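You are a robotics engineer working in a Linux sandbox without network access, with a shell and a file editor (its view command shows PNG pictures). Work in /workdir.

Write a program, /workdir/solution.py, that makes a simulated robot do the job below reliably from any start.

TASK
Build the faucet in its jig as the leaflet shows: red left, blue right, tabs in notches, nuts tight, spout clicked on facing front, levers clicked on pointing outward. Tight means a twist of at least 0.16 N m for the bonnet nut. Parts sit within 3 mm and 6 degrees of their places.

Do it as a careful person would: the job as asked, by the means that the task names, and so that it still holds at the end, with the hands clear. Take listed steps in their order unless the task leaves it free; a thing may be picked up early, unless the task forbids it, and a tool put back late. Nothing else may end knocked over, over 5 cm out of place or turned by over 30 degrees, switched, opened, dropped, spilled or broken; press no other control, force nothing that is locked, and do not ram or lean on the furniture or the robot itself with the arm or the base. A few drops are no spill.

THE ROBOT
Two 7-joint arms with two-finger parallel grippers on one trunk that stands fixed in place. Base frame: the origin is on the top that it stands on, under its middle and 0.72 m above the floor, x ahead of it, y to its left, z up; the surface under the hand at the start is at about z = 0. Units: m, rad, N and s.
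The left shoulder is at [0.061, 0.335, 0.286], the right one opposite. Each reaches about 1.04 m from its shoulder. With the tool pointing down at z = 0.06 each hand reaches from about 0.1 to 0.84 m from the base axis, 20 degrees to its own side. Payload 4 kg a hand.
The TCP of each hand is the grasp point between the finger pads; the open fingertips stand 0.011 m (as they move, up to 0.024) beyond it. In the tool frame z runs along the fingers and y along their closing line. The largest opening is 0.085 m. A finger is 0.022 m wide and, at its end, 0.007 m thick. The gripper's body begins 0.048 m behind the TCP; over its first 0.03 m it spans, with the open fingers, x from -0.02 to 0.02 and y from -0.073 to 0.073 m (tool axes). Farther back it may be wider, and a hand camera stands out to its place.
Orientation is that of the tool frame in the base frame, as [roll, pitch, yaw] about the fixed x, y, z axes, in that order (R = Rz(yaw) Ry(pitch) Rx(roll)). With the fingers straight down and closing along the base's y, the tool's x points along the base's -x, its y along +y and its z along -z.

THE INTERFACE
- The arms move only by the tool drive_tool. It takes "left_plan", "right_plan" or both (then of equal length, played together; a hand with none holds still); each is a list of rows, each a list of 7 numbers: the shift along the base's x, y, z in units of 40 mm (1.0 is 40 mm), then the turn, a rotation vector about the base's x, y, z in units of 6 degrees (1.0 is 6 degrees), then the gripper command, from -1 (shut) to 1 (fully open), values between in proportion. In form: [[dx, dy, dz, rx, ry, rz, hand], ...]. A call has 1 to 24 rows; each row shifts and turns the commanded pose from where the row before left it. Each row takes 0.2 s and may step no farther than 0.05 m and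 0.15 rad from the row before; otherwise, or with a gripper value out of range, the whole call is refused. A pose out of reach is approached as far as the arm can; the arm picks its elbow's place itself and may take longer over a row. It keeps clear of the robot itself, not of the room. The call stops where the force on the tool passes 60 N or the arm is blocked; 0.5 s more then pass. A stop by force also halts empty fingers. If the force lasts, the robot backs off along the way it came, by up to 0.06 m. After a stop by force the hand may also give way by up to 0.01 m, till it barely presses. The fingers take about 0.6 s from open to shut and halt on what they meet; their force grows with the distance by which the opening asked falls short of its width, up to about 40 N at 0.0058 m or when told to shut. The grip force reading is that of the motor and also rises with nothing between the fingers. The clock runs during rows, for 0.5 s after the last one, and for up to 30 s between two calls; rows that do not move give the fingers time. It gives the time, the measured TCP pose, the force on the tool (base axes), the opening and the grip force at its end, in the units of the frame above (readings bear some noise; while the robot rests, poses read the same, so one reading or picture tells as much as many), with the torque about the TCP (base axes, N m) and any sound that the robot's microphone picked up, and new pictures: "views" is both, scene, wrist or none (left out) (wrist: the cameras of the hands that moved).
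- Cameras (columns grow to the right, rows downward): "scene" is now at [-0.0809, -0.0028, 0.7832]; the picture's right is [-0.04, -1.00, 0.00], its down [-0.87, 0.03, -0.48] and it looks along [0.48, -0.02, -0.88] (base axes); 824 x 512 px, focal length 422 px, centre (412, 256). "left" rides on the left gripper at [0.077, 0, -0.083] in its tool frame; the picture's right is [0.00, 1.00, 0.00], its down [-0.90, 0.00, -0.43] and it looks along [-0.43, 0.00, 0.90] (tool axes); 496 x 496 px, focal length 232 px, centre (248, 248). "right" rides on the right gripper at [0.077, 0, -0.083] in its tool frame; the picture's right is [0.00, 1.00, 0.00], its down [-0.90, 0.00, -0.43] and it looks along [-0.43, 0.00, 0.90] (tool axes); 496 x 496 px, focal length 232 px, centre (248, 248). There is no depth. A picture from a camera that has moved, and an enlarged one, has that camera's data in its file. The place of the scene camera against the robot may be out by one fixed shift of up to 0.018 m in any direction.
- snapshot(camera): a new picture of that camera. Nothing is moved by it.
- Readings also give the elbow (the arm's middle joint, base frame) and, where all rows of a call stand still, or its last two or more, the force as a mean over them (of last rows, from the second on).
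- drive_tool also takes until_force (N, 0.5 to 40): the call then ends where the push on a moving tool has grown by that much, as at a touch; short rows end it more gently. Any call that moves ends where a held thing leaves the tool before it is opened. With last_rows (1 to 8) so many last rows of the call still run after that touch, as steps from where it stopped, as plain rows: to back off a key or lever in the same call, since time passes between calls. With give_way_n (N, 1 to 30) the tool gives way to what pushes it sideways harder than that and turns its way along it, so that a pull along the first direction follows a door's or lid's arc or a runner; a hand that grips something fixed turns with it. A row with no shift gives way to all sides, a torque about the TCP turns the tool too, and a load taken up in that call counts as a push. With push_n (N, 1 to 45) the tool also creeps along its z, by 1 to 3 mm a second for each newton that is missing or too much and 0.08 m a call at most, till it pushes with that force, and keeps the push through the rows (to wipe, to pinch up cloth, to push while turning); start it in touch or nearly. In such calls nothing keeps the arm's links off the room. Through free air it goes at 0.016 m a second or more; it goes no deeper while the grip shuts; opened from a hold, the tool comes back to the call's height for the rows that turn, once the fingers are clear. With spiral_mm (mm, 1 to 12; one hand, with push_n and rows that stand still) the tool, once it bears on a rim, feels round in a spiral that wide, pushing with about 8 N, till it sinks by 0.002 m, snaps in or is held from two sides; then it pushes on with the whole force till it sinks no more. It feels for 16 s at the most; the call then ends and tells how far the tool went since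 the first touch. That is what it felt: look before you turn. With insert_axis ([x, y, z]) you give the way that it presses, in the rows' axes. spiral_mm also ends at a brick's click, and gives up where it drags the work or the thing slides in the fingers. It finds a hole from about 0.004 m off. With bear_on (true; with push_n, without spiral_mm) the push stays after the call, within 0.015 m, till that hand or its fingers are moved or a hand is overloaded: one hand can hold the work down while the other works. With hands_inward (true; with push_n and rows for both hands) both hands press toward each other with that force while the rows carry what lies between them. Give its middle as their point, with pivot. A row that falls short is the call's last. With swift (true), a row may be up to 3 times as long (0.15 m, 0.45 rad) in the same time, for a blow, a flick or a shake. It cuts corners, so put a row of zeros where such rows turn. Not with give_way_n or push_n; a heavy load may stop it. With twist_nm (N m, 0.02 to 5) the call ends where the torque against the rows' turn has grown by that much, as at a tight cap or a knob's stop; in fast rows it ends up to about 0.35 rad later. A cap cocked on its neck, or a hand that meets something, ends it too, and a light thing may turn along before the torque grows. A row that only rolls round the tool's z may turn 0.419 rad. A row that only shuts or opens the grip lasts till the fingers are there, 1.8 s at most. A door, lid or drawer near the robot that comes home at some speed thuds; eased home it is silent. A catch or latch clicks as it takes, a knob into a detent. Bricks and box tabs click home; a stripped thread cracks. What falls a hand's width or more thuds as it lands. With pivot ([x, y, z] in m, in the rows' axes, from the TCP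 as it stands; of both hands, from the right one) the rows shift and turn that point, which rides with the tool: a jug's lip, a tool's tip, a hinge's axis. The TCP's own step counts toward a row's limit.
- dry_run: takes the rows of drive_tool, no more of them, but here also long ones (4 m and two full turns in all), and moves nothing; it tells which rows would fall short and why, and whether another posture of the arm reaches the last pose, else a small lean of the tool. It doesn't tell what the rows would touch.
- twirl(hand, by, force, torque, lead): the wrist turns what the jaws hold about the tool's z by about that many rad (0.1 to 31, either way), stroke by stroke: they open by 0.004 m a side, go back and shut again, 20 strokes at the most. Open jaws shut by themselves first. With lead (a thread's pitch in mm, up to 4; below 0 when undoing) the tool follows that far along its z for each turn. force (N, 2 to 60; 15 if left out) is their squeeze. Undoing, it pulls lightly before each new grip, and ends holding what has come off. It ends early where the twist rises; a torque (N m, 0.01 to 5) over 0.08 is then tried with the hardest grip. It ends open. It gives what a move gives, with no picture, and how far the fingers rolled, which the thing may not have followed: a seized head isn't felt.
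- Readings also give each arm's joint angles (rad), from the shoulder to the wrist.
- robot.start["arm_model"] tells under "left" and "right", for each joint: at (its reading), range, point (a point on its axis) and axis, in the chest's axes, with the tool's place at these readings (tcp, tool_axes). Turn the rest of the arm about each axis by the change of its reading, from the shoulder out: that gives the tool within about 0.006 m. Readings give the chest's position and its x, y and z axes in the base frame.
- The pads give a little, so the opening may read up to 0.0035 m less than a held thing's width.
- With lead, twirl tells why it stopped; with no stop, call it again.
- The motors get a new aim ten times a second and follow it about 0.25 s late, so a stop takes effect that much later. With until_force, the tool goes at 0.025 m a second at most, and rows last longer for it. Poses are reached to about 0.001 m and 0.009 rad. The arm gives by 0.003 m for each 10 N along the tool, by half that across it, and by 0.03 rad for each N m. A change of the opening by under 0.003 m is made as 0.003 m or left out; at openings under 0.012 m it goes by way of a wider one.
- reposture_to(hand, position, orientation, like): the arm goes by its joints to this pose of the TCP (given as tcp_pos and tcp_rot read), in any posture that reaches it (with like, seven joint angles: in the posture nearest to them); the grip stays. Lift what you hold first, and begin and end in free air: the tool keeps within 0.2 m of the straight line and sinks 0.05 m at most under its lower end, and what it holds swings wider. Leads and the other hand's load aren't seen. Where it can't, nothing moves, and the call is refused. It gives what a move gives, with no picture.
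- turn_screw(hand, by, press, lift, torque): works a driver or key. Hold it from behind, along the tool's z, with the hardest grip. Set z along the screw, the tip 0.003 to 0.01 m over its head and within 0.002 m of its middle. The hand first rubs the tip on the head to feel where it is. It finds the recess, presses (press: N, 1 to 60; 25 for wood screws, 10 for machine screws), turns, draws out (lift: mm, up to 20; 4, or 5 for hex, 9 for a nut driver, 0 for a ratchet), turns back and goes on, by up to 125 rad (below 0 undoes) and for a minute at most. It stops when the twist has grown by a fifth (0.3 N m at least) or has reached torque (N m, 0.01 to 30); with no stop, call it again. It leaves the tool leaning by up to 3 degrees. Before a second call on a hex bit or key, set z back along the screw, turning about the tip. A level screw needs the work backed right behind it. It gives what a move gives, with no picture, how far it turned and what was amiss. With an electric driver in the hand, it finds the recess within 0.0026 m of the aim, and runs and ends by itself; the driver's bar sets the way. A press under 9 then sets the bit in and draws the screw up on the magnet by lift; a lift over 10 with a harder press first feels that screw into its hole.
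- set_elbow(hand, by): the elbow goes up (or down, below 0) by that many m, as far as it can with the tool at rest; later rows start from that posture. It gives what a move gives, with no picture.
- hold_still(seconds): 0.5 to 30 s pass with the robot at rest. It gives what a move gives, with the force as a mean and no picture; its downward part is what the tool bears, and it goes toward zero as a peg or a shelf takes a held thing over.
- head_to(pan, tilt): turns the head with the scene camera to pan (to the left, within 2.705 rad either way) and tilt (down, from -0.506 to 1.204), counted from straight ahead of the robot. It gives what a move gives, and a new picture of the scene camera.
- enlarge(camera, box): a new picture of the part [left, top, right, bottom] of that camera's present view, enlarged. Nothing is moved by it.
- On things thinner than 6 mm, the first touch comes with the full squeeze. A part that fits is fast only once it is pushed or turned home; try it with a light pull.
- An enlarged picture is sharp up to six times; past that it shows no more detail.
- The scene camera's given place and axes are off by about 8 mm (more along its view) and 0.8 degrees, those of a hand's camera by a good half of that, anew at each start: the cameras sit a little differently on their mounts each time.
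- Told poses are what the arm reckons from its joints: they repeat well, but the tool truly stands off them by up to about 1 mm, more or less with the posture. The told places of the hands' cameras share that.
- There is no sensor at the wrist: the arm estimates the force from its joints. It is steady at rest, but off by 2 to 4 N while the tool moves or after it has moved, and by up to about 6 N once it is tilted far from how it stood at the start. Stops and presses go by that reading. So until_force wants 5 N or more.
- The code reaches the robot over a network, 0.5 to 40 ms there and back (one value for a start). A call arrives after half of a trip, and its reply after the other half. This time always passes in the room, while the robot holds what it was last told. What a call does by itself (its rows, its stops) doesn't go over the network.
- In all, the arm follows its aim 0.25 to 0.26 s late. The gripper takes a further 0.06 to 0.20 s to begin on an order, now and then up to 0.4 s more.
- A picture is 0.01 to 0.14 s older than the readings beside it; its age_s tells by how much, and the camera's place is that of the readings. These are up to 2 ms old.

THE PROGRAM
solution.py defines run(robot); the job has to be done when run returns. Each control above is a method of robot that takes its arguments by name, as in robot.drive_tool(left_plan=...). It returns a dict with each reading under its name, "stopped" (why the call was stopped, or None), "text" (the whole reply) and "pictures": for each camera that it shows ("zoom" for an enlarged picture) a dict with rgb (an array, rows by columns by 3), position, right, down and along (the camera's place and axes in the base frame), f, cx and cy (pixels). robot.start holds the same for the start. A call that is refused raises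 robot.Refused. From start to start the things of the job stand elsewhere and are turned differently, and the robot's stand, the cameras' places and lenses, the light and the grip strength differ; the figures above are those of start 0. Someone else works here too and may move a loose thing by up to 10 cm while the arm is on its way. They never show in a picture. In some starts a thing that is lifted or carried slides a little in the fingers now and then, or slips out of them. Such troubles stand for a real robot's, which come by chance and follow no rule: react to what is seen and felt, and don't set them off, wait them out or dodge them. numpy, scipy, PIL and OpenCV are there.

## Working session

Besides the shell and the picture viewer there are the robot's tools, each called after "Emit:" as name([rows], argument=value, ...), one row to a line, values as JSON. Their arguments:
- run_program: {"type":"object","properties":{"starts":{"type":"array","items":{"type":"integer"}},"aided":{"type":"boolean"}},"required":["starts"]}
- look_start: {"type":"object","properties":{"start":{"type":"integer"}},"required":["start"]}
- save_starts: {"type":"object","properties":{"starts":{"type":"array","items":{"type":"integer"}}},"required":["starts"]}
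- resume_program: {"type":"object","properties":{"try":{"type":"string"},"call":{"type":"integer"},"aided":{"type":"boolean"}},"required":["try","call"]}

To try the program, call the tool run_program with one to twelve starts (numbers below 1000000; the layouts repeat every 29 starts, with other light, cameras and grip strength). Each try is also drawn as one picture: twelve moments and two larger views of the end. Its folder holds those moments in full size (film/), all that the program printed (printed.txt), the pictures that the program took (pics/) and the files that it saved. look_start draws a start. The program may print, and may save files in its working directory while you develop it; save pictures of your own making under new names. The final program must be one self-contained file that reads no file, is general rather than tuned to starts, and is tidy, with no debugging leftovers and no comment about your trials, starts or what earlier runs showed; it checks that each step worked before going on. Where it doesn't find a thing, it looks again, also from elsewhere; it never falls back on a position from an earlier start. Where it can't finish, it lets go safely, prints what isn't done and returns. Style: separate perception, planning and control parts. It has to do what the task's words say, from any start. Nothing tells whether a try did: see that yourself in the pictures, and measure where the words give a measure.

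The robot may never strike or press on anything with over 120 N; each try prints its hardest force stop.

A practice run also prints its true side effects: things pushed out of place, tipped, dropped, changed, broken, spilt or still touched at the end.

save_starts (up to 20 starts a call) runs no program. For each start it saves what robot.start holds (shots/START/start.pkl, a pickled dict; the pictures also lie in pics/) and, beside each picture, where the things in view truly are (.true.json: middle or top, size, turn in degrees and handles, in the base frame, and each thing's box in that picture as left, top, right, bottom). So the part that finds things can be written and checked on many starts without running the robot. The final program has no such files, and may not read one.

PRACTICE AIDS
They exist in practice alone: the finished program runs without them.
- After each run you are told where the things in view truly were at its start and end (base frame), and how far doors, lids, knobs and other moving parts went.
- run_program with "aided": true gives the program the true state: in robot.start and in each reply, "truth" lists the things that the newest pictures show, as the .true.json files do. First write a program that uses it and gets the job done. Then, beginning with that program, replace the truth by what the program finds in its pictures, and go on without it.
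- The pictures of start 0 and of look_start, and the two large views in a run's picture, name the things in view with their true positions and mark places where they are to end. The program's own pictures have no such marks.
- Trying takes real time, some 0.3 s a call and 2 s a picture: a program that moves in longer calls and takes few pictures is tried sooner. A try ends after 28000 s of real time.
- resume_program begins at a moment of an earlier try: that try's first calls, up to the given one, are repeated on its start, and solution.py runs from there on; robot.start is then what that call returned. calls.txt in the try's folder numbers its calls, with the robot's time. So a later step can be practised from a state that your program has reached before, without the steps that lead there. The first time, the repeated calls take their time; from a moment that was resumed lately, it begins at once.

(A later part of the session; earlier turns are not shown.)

```bash
cd /workdir; ls; wc -l src/*.py; cat build.sh; cat src/a_geometry.py src/b_shapes.py
```

```text
__pycache__
build.sh
d1.npy
dev.py
faucet.py
lens.pkl
lg.sh
lib.py
loc.pkl
m2.py
m3.py
m4.py
meas.py
mont.py
pics
runs
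shots
show.py
side.pkl
solution.py
src
start0
t
t_cal.py
t_col.py
t_dbg.py
t_fall.py
t_loc.py
t_mat.py
t_plan.py
t_shape.py
t_side.py
t_sp.py
t_sur.py
tab.py
tail.py
v
   304 src/a_geometry.py
   291 src/b_shapes.py
   615 src/c_perception.py
   622 src/d_planning.py
   688 src/e_control.py
  2520 total
#!/bin/sh
# ./build.sh: faucet.py and a dev solution.py; ./build.sh final: the clean solution.py
cd /workdir; cat src/[a-z]_*.py > faucet.py
if [ "$1" = final ]; then cp faucet.py solution.py; else cat faucet.py tail.py > solution.py; fi
"""Assemble a two-handle faucet in its jig.

Lengths are in mm, angles in degrees, poses are 4 x 4 matrices in the base frame.
The parts of this file: geometry, the kit's shapes, perception, planning, control.
"""
import contextlib
import functools
import heapq
import itertools
from dataclasses import dataclass

import cv2
import numpy as np
from scipy.sparse.csgraph import dijkstra
from scipy.spatial import KDTree
from scipy.spatial.transform import Rotation

cv2.setNumThreads(1)

# ======================================================================================
# Geometry
# ======================================================================================

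UP = np.array([0.0, 0.0, 1.0])


def shift(x=0.0, y=0.0, z=0.0):
    pose = np.eye(4)
    pose[:3, 3] = x, y, z
    return pose


def turn(x=0.0, y=0.0, z=0.0):
    """The pose that only rotates, by this rotation vector."""
    pose = np.eye(4)
    pose[:3, :3] = cv2.Rodrigues(np.radians([x, y, z], dtype=float))[0]
    return pose


def inverse(pose):
    return cv2.invert(pose)[1]


def apply(pose, points):
    return np.asarray(points) @ pose[:3, :3].T + pose[:3, 3]


def placed(pose, position):
    """The same attitude at another position."""
    pose = pose.copy()
    pose[:3, 3] = position
    return pose


def rotation_vector(pose):
    return Rotation.from_matrix(pose[:3, :3]).as_rotvec(degrees=True)


def unit(vectors):
    return vectors / np.maximum(np.linalg.norm(vectors, axis=-1, keepdims=True), 1e-9)


def dot(a, b):
    return np.einsum('...i,...i->...', a, b)


def angle_between(a, b):
    return np.degrees(np.arccos(np.clip(dot(unit(a), unit(b)), -1, 1)))


def heading(vector):
    return np.degrees(np.arctan2(vector[..., 1], vector[..., 0]))


def wrap(angle, period=360.0):
    return (angle + period / 2) % period - period / 2


def ramp(value, zero, one):
    return np.clip((value - zero) / (one - zero), 0, 1)


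# Materials, as the cameras tell them apart.
PLAIN, RED, BLUE, BRASS, WHITE, DARK, STEEL, MAT, WOOD = range(9)


class Solid:
    """A profile swept round the z axis: round or with flat sides, and stretched along x.

    The profile lists (radius, z) counterclockwise. A third entry changes the material from
    that corner on. With `half`, only the side y > 0 is there.
    """

    def __init__(self, profile, material=PLAIN, sides=0, stretch=0.0, half=False, step=1.5):
        self.sides, self.stretch, self.half = sides, stretch, half
        corners, materials = [], []
        for corner in profile:
            material = corner[2] if len(corner) > 2 else material
            corners.append(corner[:2])
            materials.append(material)
        self.corners = np.array(corners, float)
        self._tabulate_distance()
        self._mesh(materials, step)

    def _tabulate_distance(self):
        low, high = self.corners.min(0), self.corners.max(0)
        self.cell = max(0.2, (high - low).max() / 300)
        self.origin = np.array([-2.0, low[1] - 6])
        width, height = ((high + 6 - self.origin) / self.cell).astype(int)
        outline = self.corners - [5, 0] * (self.corners[:, :1] == 0)
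        inside = np.zeros((height, width), np.uint8)
        cv2.fillPoly(inside, [np.round((outline - self.origin) / self.cell * 16).astype(np.int32)],
                     1, shift=4)
        depth, gap = (cv2.distanceTransform(m, cv2.DIST_L2, 5) for m in (inside, 1 - inside))
        self.table = (gap - np.maximum(depth - 1, 0)) * self.cell

    def _ring(self, step):
        """Vertices round the axis, as core + radius * mitre."""
        radius = self.corners[:, 0].max()
        count = self.sides or 4 * max(5, round(np.pi * radius / step / 2))
        angles = (np.arange(count + 1) + 0.5) * 2 * np.pi / count
        if self.half:
            angles = np.linspace(0, np.pi, count // 2 + 1)
        mitre = np.c_[np.cos(angles), np.sin(angles)] / (np.cos(np.pi / count) if self.sides else 1)
        core = np.sign(mitre) * [self.stretch, 0]
        lengths = np.linalg.norm(np.diff(core + radius * mitre, axis=0), axis=1)
        return subdivide(np.c_[core, mitre], np.round(lengths / step))[0]

    def _mesh(self, materials, step):
        corners = self.corners if self.corners[0, 0] == 0 else np.r_[self.corners, self.corners[:1]]
        lengths = np.linalg.norm(np.diff(corners, axis=0), axis=1)
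        stations, segment = subdivide(corners, np.round(lengths / step))
        ring = self._ring(step)
        grid = np.zeros((len(stations), len(ring), 3))
        grid[..., :2] = ring[:, :2] + np.maximum(stations[:, 0, None, None], 0.01) * ring[:, 2:]
        grid[..., 2] = stations[:, 1, None]
        self.grid = grid
        self.centres = (grid[1:, 1:] + grid[1:, :-1] + grid[:-1, 1:] + grid[:-1, :-1]) / 4
        self.areas = np.cross(grid[1:, 1:] - grid[:-1, :-1], grid[1:, :-1] - grid[:-1, 1:]) / 2
        self.materials = np.repeat(np.array(materials)[segment, None], len(ring) - 1, axis=1)

    def edges(self):
        """Mesh edges: middle, vector, and the normal and material of the face on each side."""
        faces = np.dstack([unit(self.areas), self.materials])
        first = int(self.corners[0, 0] == 0)
        groups = [(self.grid[:-1, :-1], self.grid[:-1, 1:], np.roll(faces, 1, 0), np.s_[first:]),
                  (self.grid[:-1, :-1], self.grid[1:, :-1], np.roll(faces, 1, 1), np.s_[:, int(self.half):])]
        rows = np.concatenate([np.dstack([(a + b) / 2, b - a, faces, other])[keep].reshape(-1, 14)
                               for a, b, other, keep in groups])
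        return rows[np.abs(rows[:, 6:10] - rows[:, 10:14]).max(1) > 1e-3]

    def distance(self, points):
        """Signed distance of points from the surface."""
        x, y = np.abs(points[:, 0]) - self.stretch, np.abs(points[:, 1])
        if self.sides == 4:
            radius = np.maximum(x, y)
        elif self.sides == 6:
            radius = np.maximum(x, 0.5 * x + 0.866 * y)
        else:
            radius = np.hypot(np.maximum(x, 0), y)
        u, v = (radius - self.origin[0]) / self.cell, (points[:, 2] - self.origin[1]) / self.cell
        height, width = self.table.shape
        uc, vc = np.minimum(u, width - 1), np.clip(v, 0, height - 1)
        distance = self.table[(vc + 0.5).astype(int), (uc + 0.5).astype(int)]
        distance = distance + np.hypot(u - uc, v - vc) * self.cell
        return np.maximum(distance, -points[:, 1]) if self.half else distance


def subdivide(rows, pieces):
    """Split each step between rows into so many pieces; also tell each piece's step."""
    pieces = np.maximum(pieces, 1).astype(int)
    step = np.repeat(np.arange(len(pieces)), pieces)
    share = np.concatenate([np.arange(n) / n for n in pieces])[:, None]
    return np.r_[rows[step] * (1 - share) + rows[step + 1] * share, rows[-1:]], step


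def lathe(profile, material=PLAIN, at=np.eye(4), **options):
    return Solid(profile, material, **options), at


def post(radius, low, high, material=PLAIN, at=np.eye(4), **options):
    return lathe([(0, low), (radius, low), (radius, high), (0, high)], material, at, **options)


def box(x, y, z, material=PLAIN, at=np.eye(4), **options):
    """A box between the given pairs of bounds."""
    half_x, half_y = (x[1] - x[0]) / 2, (y[1] - y[0]) / 2
    frame = at @ shift(np.mean(x), np.mean(y)) @ turn(z=90 * (half_y > half_x))
    return post(min(half_x, half_y), *z, material, frame, sides=4, stretch=abs(half_x - half_y), **options)


class Shape:
    """Solids joined into one rigid thing."""

    def __init__(self, *pieces):
        self.pieces = pieces
        self.inverses = [inverse(frame) for _, frame in pieces]
        self.clouds = [apply(frame, solid.grid.reshape(-1, 3)) for solid, frame in pieces]
        self.bounds = np.array([[cloud.min(0), cloud.max(0)] for cloud in self.clouds])
        self.low, self.high = self.bounds[:, 0].min(0), self.bounds[:, 1].max(0)
        self.middle = (self.low + self.high) / 2
        self.radius = max(np.linalg.norm(cloud - self.middle, axis=1).max() for cloud in self.clouds)

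    def distance(self, points, limit=15.0):
        """Signed distance of points from the surface, up to a limit."""
        result = np.full(len(points), limit)
        x, y, z = np.ascontiguousarray(points.T)
        for (solid, _), back, (low, high) in zip(self.pieces, self.inverses, self.bounds):
            low, high = low - limit, high + limit
            near = np.flatnonzero((x > low[0]) & (x < high[0]) & (y > low[1]) & (y < high[1])
                                  & (z > low[2]) & (z < high[2]))
            if len(near):
                result[near] = np.minimum(result[near], solid.distance(apply(back, points[near])))
        return result

    def hides(self, points, eye):
        """Which points have some of this shape between them and the eye."""
        rays = unit(eye - points)
        along = dot(self.middle - points, rays)
        half = np.sqrt(np.maximum(self.radius ** 2 - dot(self.middle - points, self.middle - points)
                                  + along ** 2, 0))
        start = np.maximum(along - half, 0) + 0.8
        end = np.minimum(along + half, np.linalg.norm(eye - points, axis=1) - 30)
        hidden = np.zeros(len(points), bool)
        todo = np.flatnonzero(start < end)
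        if len(todo):
            count = int(min((end - start)[todo].max() / 2, 40)) + 2
            reach = start[todo, None] + (end - start)[todo, None] * np.linspace(0, 1, count) ** 1.3
            samples = points[todo, None] + reach[..., None] * rays[todo, None]
            hidden[todo] = self.distance(samples.reshape(-1, 3), 0.0).reshape(-1, count).min(1) < -0.3
        return hidden

    def _exposed(self, rows_of, vectors):
        """Rows of all solids (a point, then vectors), less those inside another solid."""
        kept = []
        for index, (solid, frame) in enumerate(self.pieces):
            rows = rows_of(solid)
            rows[:, :3] = apply(frame, rows[:, :3])
            for k in vectors:
                rows[:, k:k + 3] = rows[:, k:k + 3] @ frame[:3, :3].T
            for other, back in enumerate(self.inverses):
                if other != index:
                    depth = self.pieces[other][0].distance(apply(back, rows[:, :3]))
                    rows = rows[depth > (0.01 if other > index else -0.1)]
            kept.append(rows)
        return np.concatenate(kept)

    def edges(self):
        return self._exposed(Solid.edges, (3, 6, 10))

    def creases(self):
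        edges = self.edges
        return (dot(edges[:, 6:9], edges[:, 10:13]) < 0.8) | (edges[:, 9] != edges[:, 13])

    def faces(self):
        """Mesh faces: middle, area vector and material."""
        return self._exposed(lambda s: np.dstack([s.centres, s.areas, s.materials]).reshape(-1, 7), (3,))

    def points(self):
        """Points spread over the surface, some 3 mm apart at least."""
        cloud = np.concatenate(self.clouds)
        return cloud[np.unique(np.round(cloud / 3), axis=0, return_index=True)[1]]


@dataclass(eq=False)
class Thing:
    shape: Shape
    pose: np.ndarray

    @property
    def middle(self):
        return apply(self.pose, self.shape.middle)

    @property
    def points(self):
        return apply(self.pose, self.shape.points)

    def distance(self, points, limit=15.0):
        return self.shape.distance(apply(inverse(self.pose), points), limit)

    def hides(self, points, eye):
        back = inverse(self.pose)
        return self.shape.hides(apply(back, points), apply(back, eye))


def joined(*things):
    """Things as one rigid thing, in the frame of the first."""
    pose = things[0].pose
    return Thing(Shape(*[(solid, inverse(pose) @ thing.pose @ frame)
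                         for thing in things for solid, frame in thing.shape.pieces]), pose)


def lean(pose):
    """How far a frame's z axis is from straight up."""
    return angle_between(pose[:3, 2], UP)


def levelled(pose):
    """The pose turned about its origin till its z axis is straight up."""
    return placed(turn(*unit(np.cross(pose[:3, 2], UP)) * lean(pose)) @ pose, pose[:3, 3])


# ======================================================================================
# The kit and the robot's hand. A part's frame has z up its axis and its origin at its foot.
# ======================================================================================

MAT_TOP = 12.0
BOARD_HALF, JIG_HALF = np.array([320.0, 135.0]), np.array([95.0, 35.0])
JIG = shift(0, -70)                      # the body's frame in the board's; the front is toward -y
HOLDERS = dict(rod=[shift(-220, 45, MAT_TOP)], spout=[shift(-40, 50, MAT_TOP)],
               ring=[shift(-210, y, 20) for y in (-90, -25)],
               lever=[shift(x, -85, MAT_TOP) @ turn(z=90) for x in (225, 285)])
SEAT_X, GUIDE_Y, DECK_TOP = 51.0, 23.0, 64.0
LEVER_ARM = shift(0, 0, 15.6) @ turn(y=85.5)


def cartridge_shape(colour):
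    """The tabs point along x."""
    return Shape(
        lathe([(0, 0), (7.4, 0), (9, 1.6), (9, 13.3, DARK), (9, 14.4, colour), (9, 26.1), (4.35, 26.1, BRASS),
               (4.35, 58), (3.4, 60), (0, 60)], colour, step=1.0),
        box((-11.8, 11.8), (-1.8, 1.8), (21.1, 26.09), colour, step=0.7))


def ring_shape():
    return Shape(lathe([(5.2, 0), (11.65, 0), (11.65, 3.9), (5.2, 3.9)], WHITE, step=1.0))


def nut_shape():
    """Two of the flats face along x."""
    return Shape(lathe([(0, 13), (11, 13), (11, 0), (14.3, 0), (15.5, 1.2), (15.5, 15), (14.2, 16), (0, 16)],
                       BRASS, sides=6),
                 post(5.55, 14, 16.05, DARK, step=1.0))


def bell_shape():
    return Shape(lathe([(0, 40), (18, 36), (21.5, 0), (23.6, 0), (23.6, 3.3), (21.8, 6.3), (21.1, 29),
                        (19.5, 36.7), (15, 43), (10.7, 46), (6.2, 46, DARK), (0, 46)], STEEL))


def collar_shape():
    return Shape(lathe([(0, 0), (9.1, 0, STEEL), (17.1, 0), (17, 9), (14.3, 13.8), (13.5, 22),
                        (9.1, 22, PLAIN), (9.1, 0.3, DARK), (0, 0.3)], DARK, step=1.2))


def rod_shape():
    return Shape(lathe([(0, 0), (2.2, 0), (2.2, 58.2), (6.8, 63), (6.8, 74), (4.5, 78), (0, 78)],
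                       STEEL, step=1.2))


def spout_shape():
    """The arch leads toward x."""
    bend, rise, tube = 45, 82, 10.4
    circle = [(bend + tube * np.cos(a), tube * np.sin(a)) for a in np.arange(28) * np.pi / 14]
    riser = [(tube, rise), (tube - 1.5, rise + 6), (0, rise + 6)]
    return Shape(
        lathe(circle, STEEL, shift(bend, 0, rise) @ turn(x=90), half=True, step=3),
        lathe([(0, 20), (8.6, 20), (8.6, 0), (12, 0), (12, 22), (tube, 23), *riser], STEEL, step=2),
        lathe([(0, 60), (11.7, 60), (11.7, 73), (tube, 74), *riser], STEEL, shift(2 * bend), step=2))


def lever_shape(colour):
    """The arm points along x."""
    return Shape(
        lathe([(0, 12), (4.5, 12), (4.5, 0), (10, 0), (11.4, 1.5), (11.4, 19.4), (9.5, 22.2),
               (7.85, 22.3, colour), (7.8, 22.7), (0, 22.7)], STEEL, step=1.2),
        lathe([(0, 8), (3.8, 8), (3.8, 12), (5.7, 57.1), (4, 59.8), (0, 59.8)], STEEL, LEVER_ARM, step=1.2))


def body_shape():
    """Its frame lies on the table under the spigot."""
    seat = [(9.9, 63), (12.4, 63), (12.4, 90), (9.9, 90)]
    return Shape(
        lathe([(0, 48), (27, 48), (28, 49.5), (28, 61), (27, 63.2), (25, DECK_TOP), (0, DECK_TOP)], STEEL,
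              stretch=SEAT_X, step=2.5),
        lathe(seat, BRASS, shift(-SEAT_X)), lathe(seat, BRASS, shift(SEAT_X)),
        lathe([(4.7, 63), (8.4, 63), (8.4, 102), (7, 104), (4.7, 104)], BRASS, step=1.2),
        lathe([(3.4, 63), (5, 63), (5, 88), (3.7, 88, DARK), (3.4, 85)], STEEL, shift(0, GUIDE_Y), step=1.2))


def board_shape():
    """Its frame lies on the table under its middle."""
    half = BOARD_HALF[1]
    return Shape(lathe([(0, 0), (half, 0), (half, MAT_TOP), (half - 8, MAT_TOP, MAT), (0, MAT_TOP)], WOOD,
                       sides=4, stretch=BOARD_HALF[0] - half, step=6))


def fixtures_shape():
    """The jig, holders and rests on the board."""
    pieces = [box(*np.outer(JIG_HALF, [-1, 1]), (11, 48), WOOD, JIG, step=4),
              lathe([(3, -1), (8, -1), (8, 22), (3, 22)], WOOD, HOLDERS['rod'][0], step=2),
              post(7.8, -1, 17, WOOD, HOLDERS['spout'][0], step=2),
              post(11.5, -1, 59.5, WOOD, HOLDERS['spout'][0] @ shift(90), step=2)]
    for at in HOLDERS['ring']:
        pieces += [lathe([(0, -9), (7.5, -9), (7.5, 0), (4, 0), (4, 6.5), (0, 6.5)], WOOD, at),
                   lathe([(9.7, -9), (13.5, -9), (13.5, 1), (9.7, 1)], WOOD, at @ shift(60), step=2)]
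    for at in HOLDERS['lever']:
        pieces += [post(3.7, -1, 10, WOOD, at), box((46, 58), (-8, 8), (-1, 12), WOOD, at, step=2)]
    return Shape(*pieces)


def leaflet_shape():
    """The room behind the board in which the leaflet leans."""
    return Shape(box((-340, 340), (0, 40), (-10, 340), at=shift(0, 146) @ turn(x=-35.7), step=40))


def trunk_shape():
    """Drawn tight, since the robot keeps clear of itself on its own."""
    return Shape(lathe([(0, 0), (55, 0), (46, 20), (46, 55), (0, 55)], step=10),
                 box((-50, 98), (-22, 22), (74, 113), step=15),
                 box((-120, 42), (-20.5, 20.5), (50, 800), step=40),
                 *[post(50, 0, 330, at=shift(60, y), step=30) for y in (-330, 330)])


def fingertip(opening):
    """How far the fingertips stand beyond the TCP."""
    return 24 - 57 * (1 - np.sqrt(1 - (opening / 114 - 0.103) ** 2))


def link(start, end, half_width):
    """A bar of the gripper between two points (y, z) of the tool frame."""
    y, z = np.subtract(end, start)
    frame = shift(0, *start) @ turn(x=np.degrees(np.arctan2(-y, z)))
    return box((-half_width, half_width), (-6, 6), (-3, np.hypot(y, z) + 3), at=frame, step=6)


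@functools.cache
def palm_pieces():
    return (box((-20, 20), (-25, 25), (-100, -48), step=7), box((-20, 20), (-72, 72), (-92, -68), step=9),
            post(38, -140, -98, step=12), post(48, -370, -140, step=20),
            box((-52, -30), (-15, 15), (-120, -83), step=8), box((65, 99), (-15, 15), (-115, -83), step=8),
            box((35, 80), (-50, 50), (-175, -133), step=12))


@functools.cache
def gripper_shape(opening):
    """The hand with its camera and wrist, in the tool frame."""
    y, tip = opening / 2, fingertip(opening)
    finger = [box((-11, 11), (y, y + 7), (tip - 37.5, tip), step=3),
              box((-8, 8), (y + 7, y + 14), (tip - 40, tip - 6.5), step=4),
              link((y + 10, tip - 42), (y + 27, tip - 46), 15),
              link((y + 27, tip - 46), (64, -76), 15),
              link((y + 8, tip - 45), (13, -80), 20)]
    return Shape(*finger, *[(solid, turn(z=180) @ frame) for solid, frame in finger], *palm_pieces())


def around(count, span=360):
    return np.arange(count) * span / count


def attitudes(*families):
    """Rotations from (tilt, headings of the tilt, spins about the part's own axis)."""
    return [turn(z=lean) @ turn(y=tilt) @ turn(z=spin)
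            for tilt, leans, spins in families for lean in leans for spin in spins]


@dataclass
class Waist:
    """A length of an axis of a part by which the fingers can take it."""
    low: float
    high: float
    width: float
    tip: float                   # where on the axis the fingertips should end
    spins: dict = None           # the turns of the hand about the axis that suit, with their costs; else any
    crosswise: np.ndarray = None  # its frame, where that is not the part's own
    mounts: bool = True          # whether the part can be put on its place by it


@dataclass(eq=False)
class Kind:
    """What is known of a kind of part before it is seen."""
    name: str
    shape: Shape
    colour: int                  # the material that gives it away
    waists: list
    rests: list                  # the attitudes that it commonly rests in
    tumbles: list                # further attitudes that it may have after a fall
    spins: tuple = (0,)          # turns about its axis in which it looks different
    pitch: float = 20            # how far the hand may lean from its axis in mounting it
    steadiness: float = 24       # how far askew it may be let go and still settle upright; 0: it can't stand
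    reversible: bool = False     # whether it is the same upside down

    @property
    def holders(self):
        return HOLDERS.get(self.name.split()[-1], [])


def make_kinds():
    upright, inverted = (0, [0], [0]), (180, [0], [0])
    flats = Waist(1, 15, 31, 4, dict.fromkeys(around(6) + 30, 0))
    corners = Waist(1, 15, 35.2, 4, dict.fromkeys(around(6), 3), mounts=False)
    riser = [Waist(40, 82, 20.8, 68, {0: 0, 180: 1.5}), Waist(36, 72, 20.8, 44, dict.fromkeys(around(24), 3))]
    arch = [Waist(-9, 9, 21.2, -9, dict.fromkeys(around(24), 3), mounts=False,
                  crosswise=shift(45, 0, 82) @ turn(y=angle) @ shift(-44.6)) for angle in (20, 55, 90, 125, 160)]
    shaft = [Waist(low, low + 20, 4.4, low, crosswise=np.eye(4), mounts=False) for low in (18, 36)]
    stem, barrel = Waist(28, 58, 8.8, 28.5), Waist(2, 19, 18, -2, crosswise=np.eye(4), mounts=False)
    hub = Waist(2, 20, 22.8, 5, {180: 0, 0: 1, 160: 1.5, -160: 1.5, 20: 2, -20: 2})
    arm = [Waist(low, low + 22, width, low, crosswise=LEVER_ARM, mounts=False)
           for low, width in ((14, 9.4), (26, 10.6), (37, 11.4))]
    kinds = [
        Kind('ring', ring_shape(), WHITE, [Waist(0, 4, 23.2, -2.5)],
             attitudes(upright),
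             attitudes(*[(tilt, around(12), [0]) for tilt in (25, 50, 70)], (90, around(15, 180), [0])),
             pitch=10, steadiness=55, reversible=True),
        Kind('nut', nut_shape(), BRASS, [flats, corners],
             attitudes((0, [0], around(5, 60))),
             attitudes((22, around(8), around(3, 60)), (90, around(18), [0]), (180, [0], around(5, 60))),
             (0, 30), pitch=0),
        Kind('bell', bell_shape(), STEEL, [Waist(7, 29, 44.2, 13)],
             attitudes(upright, (12, around(6), [0]), (22, around(12), [0])),
             attitudes((40, around(12), [0]), (94, around(24), [0]), inverted)),
        Kind('collar', collar_shape(), STEEL, [Waist(0, 9, 34, 2.5)],
             attitudes(upright, (17, around(6), [0]), (32, around(12), [0])),
             attitudes((90, around(24), [0]), (105, around(24), [0]), inverted)),
        Kind('rod', rod_shape(), STEEL, [Waist(63, 74, 13.6, 60), *shaft],
             attitudes(upright), attitudes((86, around(48), [0])), pitch=60, steadiness=0),
        Kind('spout', spout_shape(), STEEL, riser + arch,
             attitudes((0, [0], around(48))), attitudes((90, around(48), [90, -90]), (39, around(48), [0])),
             around(16), pitch=60, steadiness=0)]
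    for name, colour in (('red', RED), ('blue', BLUE)):
        kinds += [
            Kind(name + ' cartridge', cartridge_shape(colour), colour, [stem, barrel],
                 attitudes((0, [0], around(12, 180)), (90, around(30), [55, 90, 125])),
                 attitudes((15, around(8), around(4, 180)), (75, around(24), [90]), (105, around(24), [90])),
                 around(3, 180), pitch=10, steadiness=4),
            Kind(name + ' lever', lever_shape(colour), colour, [hub, *arm],
                 attitudes(*[(tilt, around(36), [0]) for tilt in (0, 15, 28)]),
                 attitudes((48, around(36), [75, -75]), (90, around(36), [85, -85]), (180, around(36), [0])),
                 around(16))]
    return {kind.name: kind for kind in kinds}


class Part(Thing):
    def __init__(self, kind, pose):
        super().__init__(kind.shape, pose)
        self.kind = kind
        self.fast = False            # it has been pressed in, clicked on or screwed tight
        self.staged = False          # it has been put down for a better grip
        self.misses = 0              # how often in a row the fingers have failed to take it


class World:
    """Where the things stand, as last seen."""

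    def __init__(self):
        self.board, self.fixtures, self.leaflet, self.body, self.trunk = (
            Thing(shape(), np.eye(4))
            for shape in (board_shape, fixtures_shape, leaflet_shape, body_shape, trunk_shape))
        self.loose, self.mounted = [], []
        self.phantoms = []           # parts that seemed to show from afar, but not from close by
        self.put_board(np.eye(4))

    def put_board(self, pose, with_body=True):
        self.board.pose = self.fixtures.pose = self.leaflet.pose = pose
        if with_body:
            self.body.pose = pose @ JIG

    def put_body(self, pose):
        change = pose @ inverse(self.body.pose)
        for thing in [self.body, *self.mounted]:
            thing.pose = change @ thing.pose

    def things(self, but=None):
        """All that stands on the table or the board."""
        things = [self.fixtures, self.body, self.leaflet, self.trunk, *self.mounted, *self.loose]
        return [thing for thing in things if thing is not but]

    def is_on_post(self, pose):
        """Whether a part in this pose would be on a seat, the spigot or the rod's guide."""
        foot = apply(inverse(self.body.pose), pose[:3, 3])
        posts = np.array([(-SEAT_X, 0), (SEAT_X, 0), (0, 0), (0, GUIDE_Y)])
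        sideways = np.linalg.norm(posts - foot[:2], axis=1).min()
        return lean(pose) < 15 and foot[2] > DECK_TOP - 5 and sideways < 6

    def is_over_jig(self, points):
        return (np.abs(apply(inverse(self.body.pose), points)[..., :2]) < JIG_HALF).all(-1)

    def floor(self, points, margin=1.0):
        """The height of the table or the board under these points."""
        local = apply(inverse(self.board.pose), points)
        return MAT_TOP * (np.abs(local[..., :2]) < BOARD_HALF + margin).all(-1)

    def sinking(self, thing, margin=1.0):
        """How far a thing reaches down into the floor."""
        points = thing.points
        return np.max(self.floor(points, margin) - points[:, 2])

    def resting(self, shape, attitude, place):
        """The pose of a shape in that attitude with its middle over a place, and standing on the floor."""
        pose = placed(attitude, np.r_[place[:2], 0] - attitude[:3, :3] @ shape.middle)
        return shift(z=self.sinking(Thing(shape, pose))) @ pose
```

```bash
cd /workdir; cat src/c_perception.py | head -330
```

```text
# ======================================================================================
# Perception: the shapes are searched for in pictures, then fitted to the edges there.
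# ======================================================================================

LEAST_QUALITY = 0.28     # a fit that scores less is not taken for the part


class Lens:
    """What is learnt about a camera: how it sits on its mount, and its colour cast."""

    def __init__(self):
        self.offset = np.eye(4)
        self.gains = np.ones(3, np.float32)


class View:
    """A picture with its camera's data. `hand` is the gripper that may hide things in it."""

    def __init__(self, picture, lens, hand=None):
        self.rgb, self.lens, self.hand = picture['rgb'], lens, hand
        self.told = shift(*np.multiply(picture['position'], 1000))
        self.told[:3, :3] = np.transpose([picture['right'], picture['down'], picture['along']])
        self.focal = picture['f']
        self.centre = np.array([picture['cx'], picture['cy']]) - 0.5

    @property
    def pose(self):
        return self.told @ self.lens.offset

    @property
    def eye(self):
        return self.pose[:3, 3]

    def project(self, points):
        local = apply(inverse(self.pose), points)
        return self.focal * local[..., :2] / np.maximum(local[..., 2:], 1) + self.centre

    def covers(self, points, margin=2):
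        pixels = self.project(points)
        return ((pixels > margin) & (pixels < np.array(self.rgb.shape[1::-1]) - 1 - margin)).all(-1)

    def on_level(self, pixels, height):
        """Where the rays through these pixels reach that height."""
        flat = (np.asarray(pixels) - self.centre) / self.focal
        rays = flat @ self.pose[:3, :2].T + self.pose[:3, 2]
        return self.eye + rays * (height - self.eye[2]) / np.minimum(rays[..., 2:], -1e-3)

    def pixel_size(self, point):
        return apply(inverse(self.pose), point)[2] / self.focal

    def reduced(self, factor):
        """This view with coarser pixels."""
        if factor <= 1:
            return self
        view = View.__new__(View)
        view.lens, view.hand, view.told = self.lens, self.hand, self.told
        view.rgb = cv2.resize(self.rgb, None, fx=1 / factor, fy=1 / factor, interpolation=cv2.INTER_AREA)
        view.focal, view.centre = self.focal / factor, (self.centre + 0.5) / factor - 0.5
        return view

    def gradients(self):
        """Products xx, xy and yy of the relative colour gradient."""
        image = cv2.GaussianBlur(np.log(self.rgb.astype(np.float32) + 25), (0, 0), 0.8)
        gx, gy = (cv2.Scharr(image, -1, *order, scale=1 / 32) for order in ((1, 0), (0, 1)))
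        return np.dstack([(gx * gx).mean(2), (gx * gy).mean(2), (gy * gy).mean(2)])

    def materials(self):
        """For each material, how well each pixel fits it."""
        image = cv2.GaussianBlur(self.rgb.astype(np.float32), (0, 0), 0.6) * self.lens.gains + 6
        red, green, blue = np.moveaxis(image, 2, 0)
        warmth = (red - blue) / (red + blue)
        level = cv2.resize(image.max(2), (16, 16), interpolation=cv2.INTER_AREA)
        level = image.max(2) / np.percentile(level, 25)
        maps = np.zeros((9,) + red.shape, np.float32)
        maps[RED] = ramp(red / green, 1.7, 2.1) * ramp(green / blue, 1.9, 1.6)
        maps[BLUE] = ramp(warmth, -0.1, -0.22)
        maps[BRASS] = ramp(green / blue, 1.6, 2.05) * ramp(red / green, 2.6, 2.0)
        maps[WHITE] = ramp(level, 1.15, 1.6) * ramp(image.min(2), 135, 180) * ramp(warmth, 0.15, 0.1)
        maps[DARK] = ramp(level, 0.8, 0.5)
        maps[STEEL] = np.maximum(ramp(warmth, 0.03, 0.08), maps[WHITE]) * ramp(warmth, 0.26, 0.20)
        maps[MAT] = ramp(np.abs(warmth), 0.16, 0.08) * ramp(image.max(2), 200, 160)
        maps[WOOD] = ramp(warmth, 0.1, 0.2)
        return maps


def sample(image, pixels):
    pixels = np.asarray(pixels, np.float32)
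    if not pixels.size:
        return np.zeros(pixels.shape[:-1] + image.shape[2:], image.dtype)
    return cv2.remap(image, pixels[..., 0], pixels[..., 1], cv2.INTER_LINEAR)


def edge_strength(gradients, nx, ny):
    """The gradient across an edge with this normal, less that along it."""
    xx, xy, yy = np.moveaxis(gradients, -1, 0)
    across = xx * nx * nx + 2 * xy * nx * ny + yy * ny * ny
    return np.sqrt(np.maximum(across - 2 * (xx + yy - across), 0))


def saturate(strength, half):
    return strength ** 2 / (strength ** 2 + half ** 2)


def pick_evenly(weights, count):
    """Indices drawn evenly by weight, and the weight that each stands for."""
    total = np.cumsum(weights)
    if not len(total) or total[-1] <= 0:
        return np.zeros(0, int), np.zeros(0)
    drawn = np.searchsorted(total, (np.arange(count) + (np.arange(count) * 0.618) % 1) * total[-1] / count)
    index, times = np.unique(drawn, return_counts=True)
    return index, times * total[-1] / count


def in_sight(points, view, blockers):
    seen = view.covers(points)
    for thing in [*blockers, *([view.hand] if view.hand else [])]:
        seen[seen] = ~thing.hides(points[seen], view.eye)
    return seen


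class Outline:
    """The edges of a thing that a view should show: points of its frame, normals and weights."""

    def __init__(self, thing, view, blockers=(), count=300):
        edges = thing.shape.edges
        eye = apply(inverse(thing.pose), view.eye)
        rays = unit(edges[:, :3] - eye)
        first, second = dot(edges[:, 6:9], rays) < 0, dot(edges[:, 10:13], rays) < 0
        rim = first != second
        keep = rim | (first & thing.shape.creases)
        edges, rays, rim = edges[keep], rays[keep], rim[keep]
        normals = np.cross(edges[:, 3:6], rays)
        lengths = np.linalg.norm(normals, axis=1)
        smooth = ~thing.shape.creases[keep]
        normals[smooth] = edges[smooth, 6:9] + edges[smooth, 10:13]
        facing = np.maximum(dot(edges[:, 6:9], unit(UP @ thing.pose[:3, :3] - rays)),
                            dot(edges[:, 10:13], unit(UP @ thing.pose[:3, :3] - rays)))
        steel = (edges[:, 9] == STEEL) & (edges[:, 13] == STEEL)
        clarity = np.where(steel & (facing < 0.7), 0.4, 1.0)
        clarity[~rim & (dot(edges[:, 6:9], edges[:, 10:13]) > 0.6) & (edges[:, 9] == edges[:, 13])] *= 0.5
        clarity[~rim & (edges[:, 9] == WHITE)] *= 0.3
        index, weights = pick_evenly(lengths * clarity, count)
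        points = apply(thing.pose, edges[index, :3])
        seen = ~thing.hides(points, view.eye)
        self.whole = weights[seen].sum()
        seen[seen] = in_sight(points[seen], view, blockers)
        index = index[seen]
        self.points, self.weights, self.normals = edges[index, :3], weights[seen], unit(normals[index])

    def in_picture(self, pose, view):
        """Pixels of the points, and the edges' normals there."""
        pixels = view.project(apply(pose, self.points))
        rays = unit(self.points - apply(inverse(pose), view.eye))
        along = view.project(apply(pose, self.points + 0.1 * np.cross(self.normals, rays))) - pixels
        return pixels, unit(along[:, ::-1] * [1, -1])


def edge_offsets(view, pixels, normals, reach):
    """For each point: how far along its normal a picture edge lies, and how sure that is."""
    steps = np.arange(-np.ceil(2.5 * reach) - 1, np.ceil(2.5 * reach) + 2)
    profile = edge_strength(sample(view.gradients, pixels[:, None] + steps[:, None] * normals[:, None]),
                            normals[:, :1], normals[:, 1:])
    before, peak, after = profile[:, :-2], profile[:, 1:-1], profile[:, 2:]
    offsets = steps[1:-1] + 0.5 * (after - before) / np.maximum(2 * peak - before - after, 1e-6)
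    votes = ((peak > before) & (peak >= after)) * saturate(peak, 0.025)
    votes = votes * np.exp(-0.5 * np.minimum(np.abs(offsets) / reach, 10) ** 2)
    total = votes.sum(1)
    return (votes * offsets).sum(1) / (total + 1e-9), total / (total + 0.15), votes.max(1)


def fit(thing, views, spread, blockers=(), start=2.0, axes=np.eye(4), lens=None, landmark=False):
    """Move a thing till its outline lies on the edges in the views; tell what share was met.

    spread gives the prior's widths for three shifts and three turns along the given axes, and
    start how far off the outline may be. With a lens, its offset on the mount is fitted too.
    The size is left a little free, so that a blurred edge is not taken for a change of depth.
    Two views may each slip a little, as the arm is not just where it says; a landmark sets them right.
    """
    pivot = placed(axes, thing.middle)
    local, first_offset = inverse(pivot) @ thing.pose, lens.offset if lens else None
    pair = [(view, view.centre, view.pixel_size(thing.middle)) for view in views if len(views) == 2]
    widths = np.r_[spread, 0.15, [5, 5, 5, 0.7, 0.7, 0.7] if lens else [0.5, 0.5] * len(pair)]
    change = np.zeros(len(widths))

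    def put(values):
        size = np.diag([1 + values[6] / thing.shape.radius] * 3 + [1])
        thing.pose = pivot @ shift(*values[:3]) @ turn(*values[3:6]) @ size @ local
        if lens:
            lens.offset = first_offset @ shift(*values[7:10]) @ turn(*values[10:])
        for (view, centre, pixel), slip in zip(pair, values[7:].reshape(-1, 2)):
            view.centre = centre + slip / pixel

    for reach in np.geomspace(start, 0.3, 4):
        drawn = [(view, Outline(thing, view, blockers)) for view in views]
        outlines = [(view, outline) for view, outline in drawn if len(outline.points) > 5]
        for _ in range(4 if outlines else 0):
            seen = [outline.in_picture(thing.pose, view) for view, outline in outlines]
            offsets, weights, slopes = [], [], []
            for (view, outline), (pixels, normals) in zip(outlines, seen):
                width = max(reach / view.pixel_size(thing.middle), 1.0)
                offset, sure, _ = edge_offsets(view, pixels, normals, width)
                offsets.append(offset)
                weights.append(sure * outline.weights / 4 / width ** 2)
            for probe in np.eye(len(widths)) * 0.05:
                put(change + probe)
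                slopes.append(np.concatenate([
                    dot(view.project(apply(thing.pose, outline.points)) - pixels, normals) / 0.05
                    for (view, outline), (pixels, normals) in zip(outlines, seen)]))
            offsets, weights, slopes = np.concatenate(offsets), np.concatenate(weights), np.array(slopes)
            change = change + np.linalg.solve(slopes * weights @ slopes.T + np.diag(widths ** -2.0),
                                              slopes @ (weights * offsets) - change / widths ** 2)
            put(change)
    share = support(thing, drawn, 0 if lens else 0.4)
    change[6:7 if lens or landmark else None] = 0
    put(change)
    return share


def support(thing, outlines, least_shown=0.4):
    """The share of a thing's outline that lies on picture edges; less, if little of it is in sight.

    The direction in which the share is least counts, so that a long straight edge fools nothing.
    """
    met, total, angles = 0.0, 1e-6, np.radians(around(12, 180))
    for view, outline in outlines:
        pixels, normals = outline.in_picture(thing.pose, view)
        votes = edge_offsets(view, pixels, normals, max(0.4 / view.pixel_size(thing.middle), 1.0))[2]
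        facing = outline.weights[:, None] * (normals @ [np.cos(angles), np.sin(angles)]) ** 2
        met += outline.weights.sum() * np.min(votes @ facing / (facing.sum(0) + 1e-3))
        total += outline.weights.sum()
    return met / max(total, least_shown * sum(outline.whole for _, outline in outlines))


class Skin:
    """The faces of a thing that a view should show, with their materials."""

    def __init__(self, thing, view, blockers=(), count=40):
        faces = thing.shape.faces
        rays = unit(faces[:, :3] - apply(inverse(thing.pose), view.eye))
        areas, normals = -dot(faces[:, 3:6], rays), unit(faces[:, 3:6])
        mirrored = (rays - 2 * dot(rays, normals)[:, None] * normals) @ thing.pose[2, :3]
        areas = np.maximum(areas, 0) * ((faces[:, 6] != STEEL) | (mirrored > 0.3))
        drawn = [pick_evenly(areas * (faces[:, 6] == material), count) for material in range(RED, WOOD + 1)]
        index, weights = (np.concatenate(column) for column in zip(*drawn))
        seen = in_sight(apply(thing.pose, faces[index, :3]), view, [thing, *blockers])
        self.points, self.weights = faces[index[seen], :3], weights[seen]
        self.materials = faces[index[seen], 6].astype(int)


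class Evidence:
    """A view at a coarser scale, as maps of materials and of weighted edges in eight directions."""
    PAD = 60

    def __init__(self, view, point, pixel, weights=np.ones((1, 1))):
        self.view = view.reduced(pixel / view.pixel_size(point))
        edges = [saturate(edge_strength(self.view.gradients, np.cos(a), np.sin(a)), 0.035)
                 for a in np.radians(around(8, 180), dtype=np.float32)]
        weights = cv2.resize(np.float32(weights), edges[0].shape[::-1], interpolation=cv2.INTER_AREA)
        edges = [weights * cv2.GaussianBlur(edge, (0, 0), 0.9) for edge in edges]
        self.maps = np.pad(np.r_[self.view.materials(), edges], ((0, 0), (self.PAD,) * 2, (self.PAD,) * 2))

    def read(self, channels, pixels, moves):
        """Map values at the pixels (rows) for each move of all of them (columns)."""
        _, height, width = self.maps.shape
        moves = np.round(np.clip(moves, -self.PAD, self.PAD)).astype(int) @ [1, width]
        cells = np.round(pixels + self.PAD).astype(int) @ [1, width] + channels * height * width
        return self.maps.take(cells[:, None] + moves, mode='clip')


def likeness(thing, evidence, moves, blockers=()):
    """How well edges and materials match for each move of a thing, each from 0 to 1."""
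    edge_sum, edge_weight = np.zeros(len(moves)), 1e-6
    skin_sum, skin_weight = np.zeros((WOOD + 1, len(moves))), np.zeros(WOOD + 1)
    for item in evidence:
        view = item.view
        steps = view.project(thing.middle + moves) - view.project(thing.middle)
        outline, skin = Outline(thing, view, blockers, 110), Skin(thing, view, blockers, 30)
        pixels, normals = outline.in_picture(thing.pose, view)
        channels = WOOD + 1 + np.round(heading(normals) / 22.5).astype(int) % 8
        edge_sum += outline.weights.astype(np.float32) @ item.read(channels, pixels, steps)
        edge_weight += outline.weights.sum()
        shares = (skin.materials == np.arange(WOOD + 1)[:, None]) * skin.weights
        skin_sum += shares.astype(np.float32) @ item.read(
            skin.materials, view.project(apply(thing.pose, skin.points)), steps)
        skin_weight += shares.sum(1)
    say = np.minimum(skin_weight / (40 * len(evidence)), 1)
    say[[DARK, STEEL]] *= 0.5
    matches = 0.1 + 0.9 * skin_sum / (skin_weight[:, None] + 1e-6)
    return edge_sum / edge_weight, np.exp((say @ np.log(matches) + 0.1 * np.log(0.5)) / (say.sum() + 0.1))


def search(shape, poses, evidence, moves, blockers=(), least_rise=lambda thing: -np.inf):
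    """Try each pose with each move; give the poses' best places as things, best first."""
    found = []
    for pose in poses:
        edges, skin = likeness(Thing(shape, pose), evidence, moves, blockers)
        scores = edges * skin * (moves[:, 2] > least_rise(Thing(shape, pose)))
        found.append((scores.max(), Thing(shape, shift(*moves[scores.argmax()]) @ pose)))
    return [thing for _, thing in sorted(found, key=lambda item: -item[0])]


def grid(radius, step, heights=(0,)):
    """Moves that fill a disc, at each of some heights."""
    line = np.arange(-(radius // step), radius // step + 1) * step
    moves = np.array(list(itertools.product(line, line, heights)), float)
    return moves[np.hypot(moves[:, 0], moves[:, 1]) <= radius]


def overlap(first, second, depth=1.8):
    """Whether two things would stand in each other by more than that depth."""
    apart = np.linalg.norm(first.middle - second.middle)
    if apart > first.shape.radius + second.shape.radius:
        return False
    if apart + abs(first.shape.radius - second.shape.radius) < 4:
        return True
    return sum(np.sum(a.distance(b.points, 0.0) < -depth) for a, b in ((first, second), (second, first))) > 14


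def quality(thing, views, blockers=()):
    """How well a thing shows in the views just where it is said to be, from 0 to 1."""
    evidence = [Evidence(view, thing.middle, 0.5) for view in views]
    skin = likeness(thing, evidence, np.zeros((1, 3)), blockers)[1][0]
    return np.sqrt(skin) * support(thing, [(view, Outline(thing, view, blockers)) for view in views])


def could_lie(world, thing, others, leeway):
    """Whether a thing would rest on something and stand in nothing, give or take."""
```

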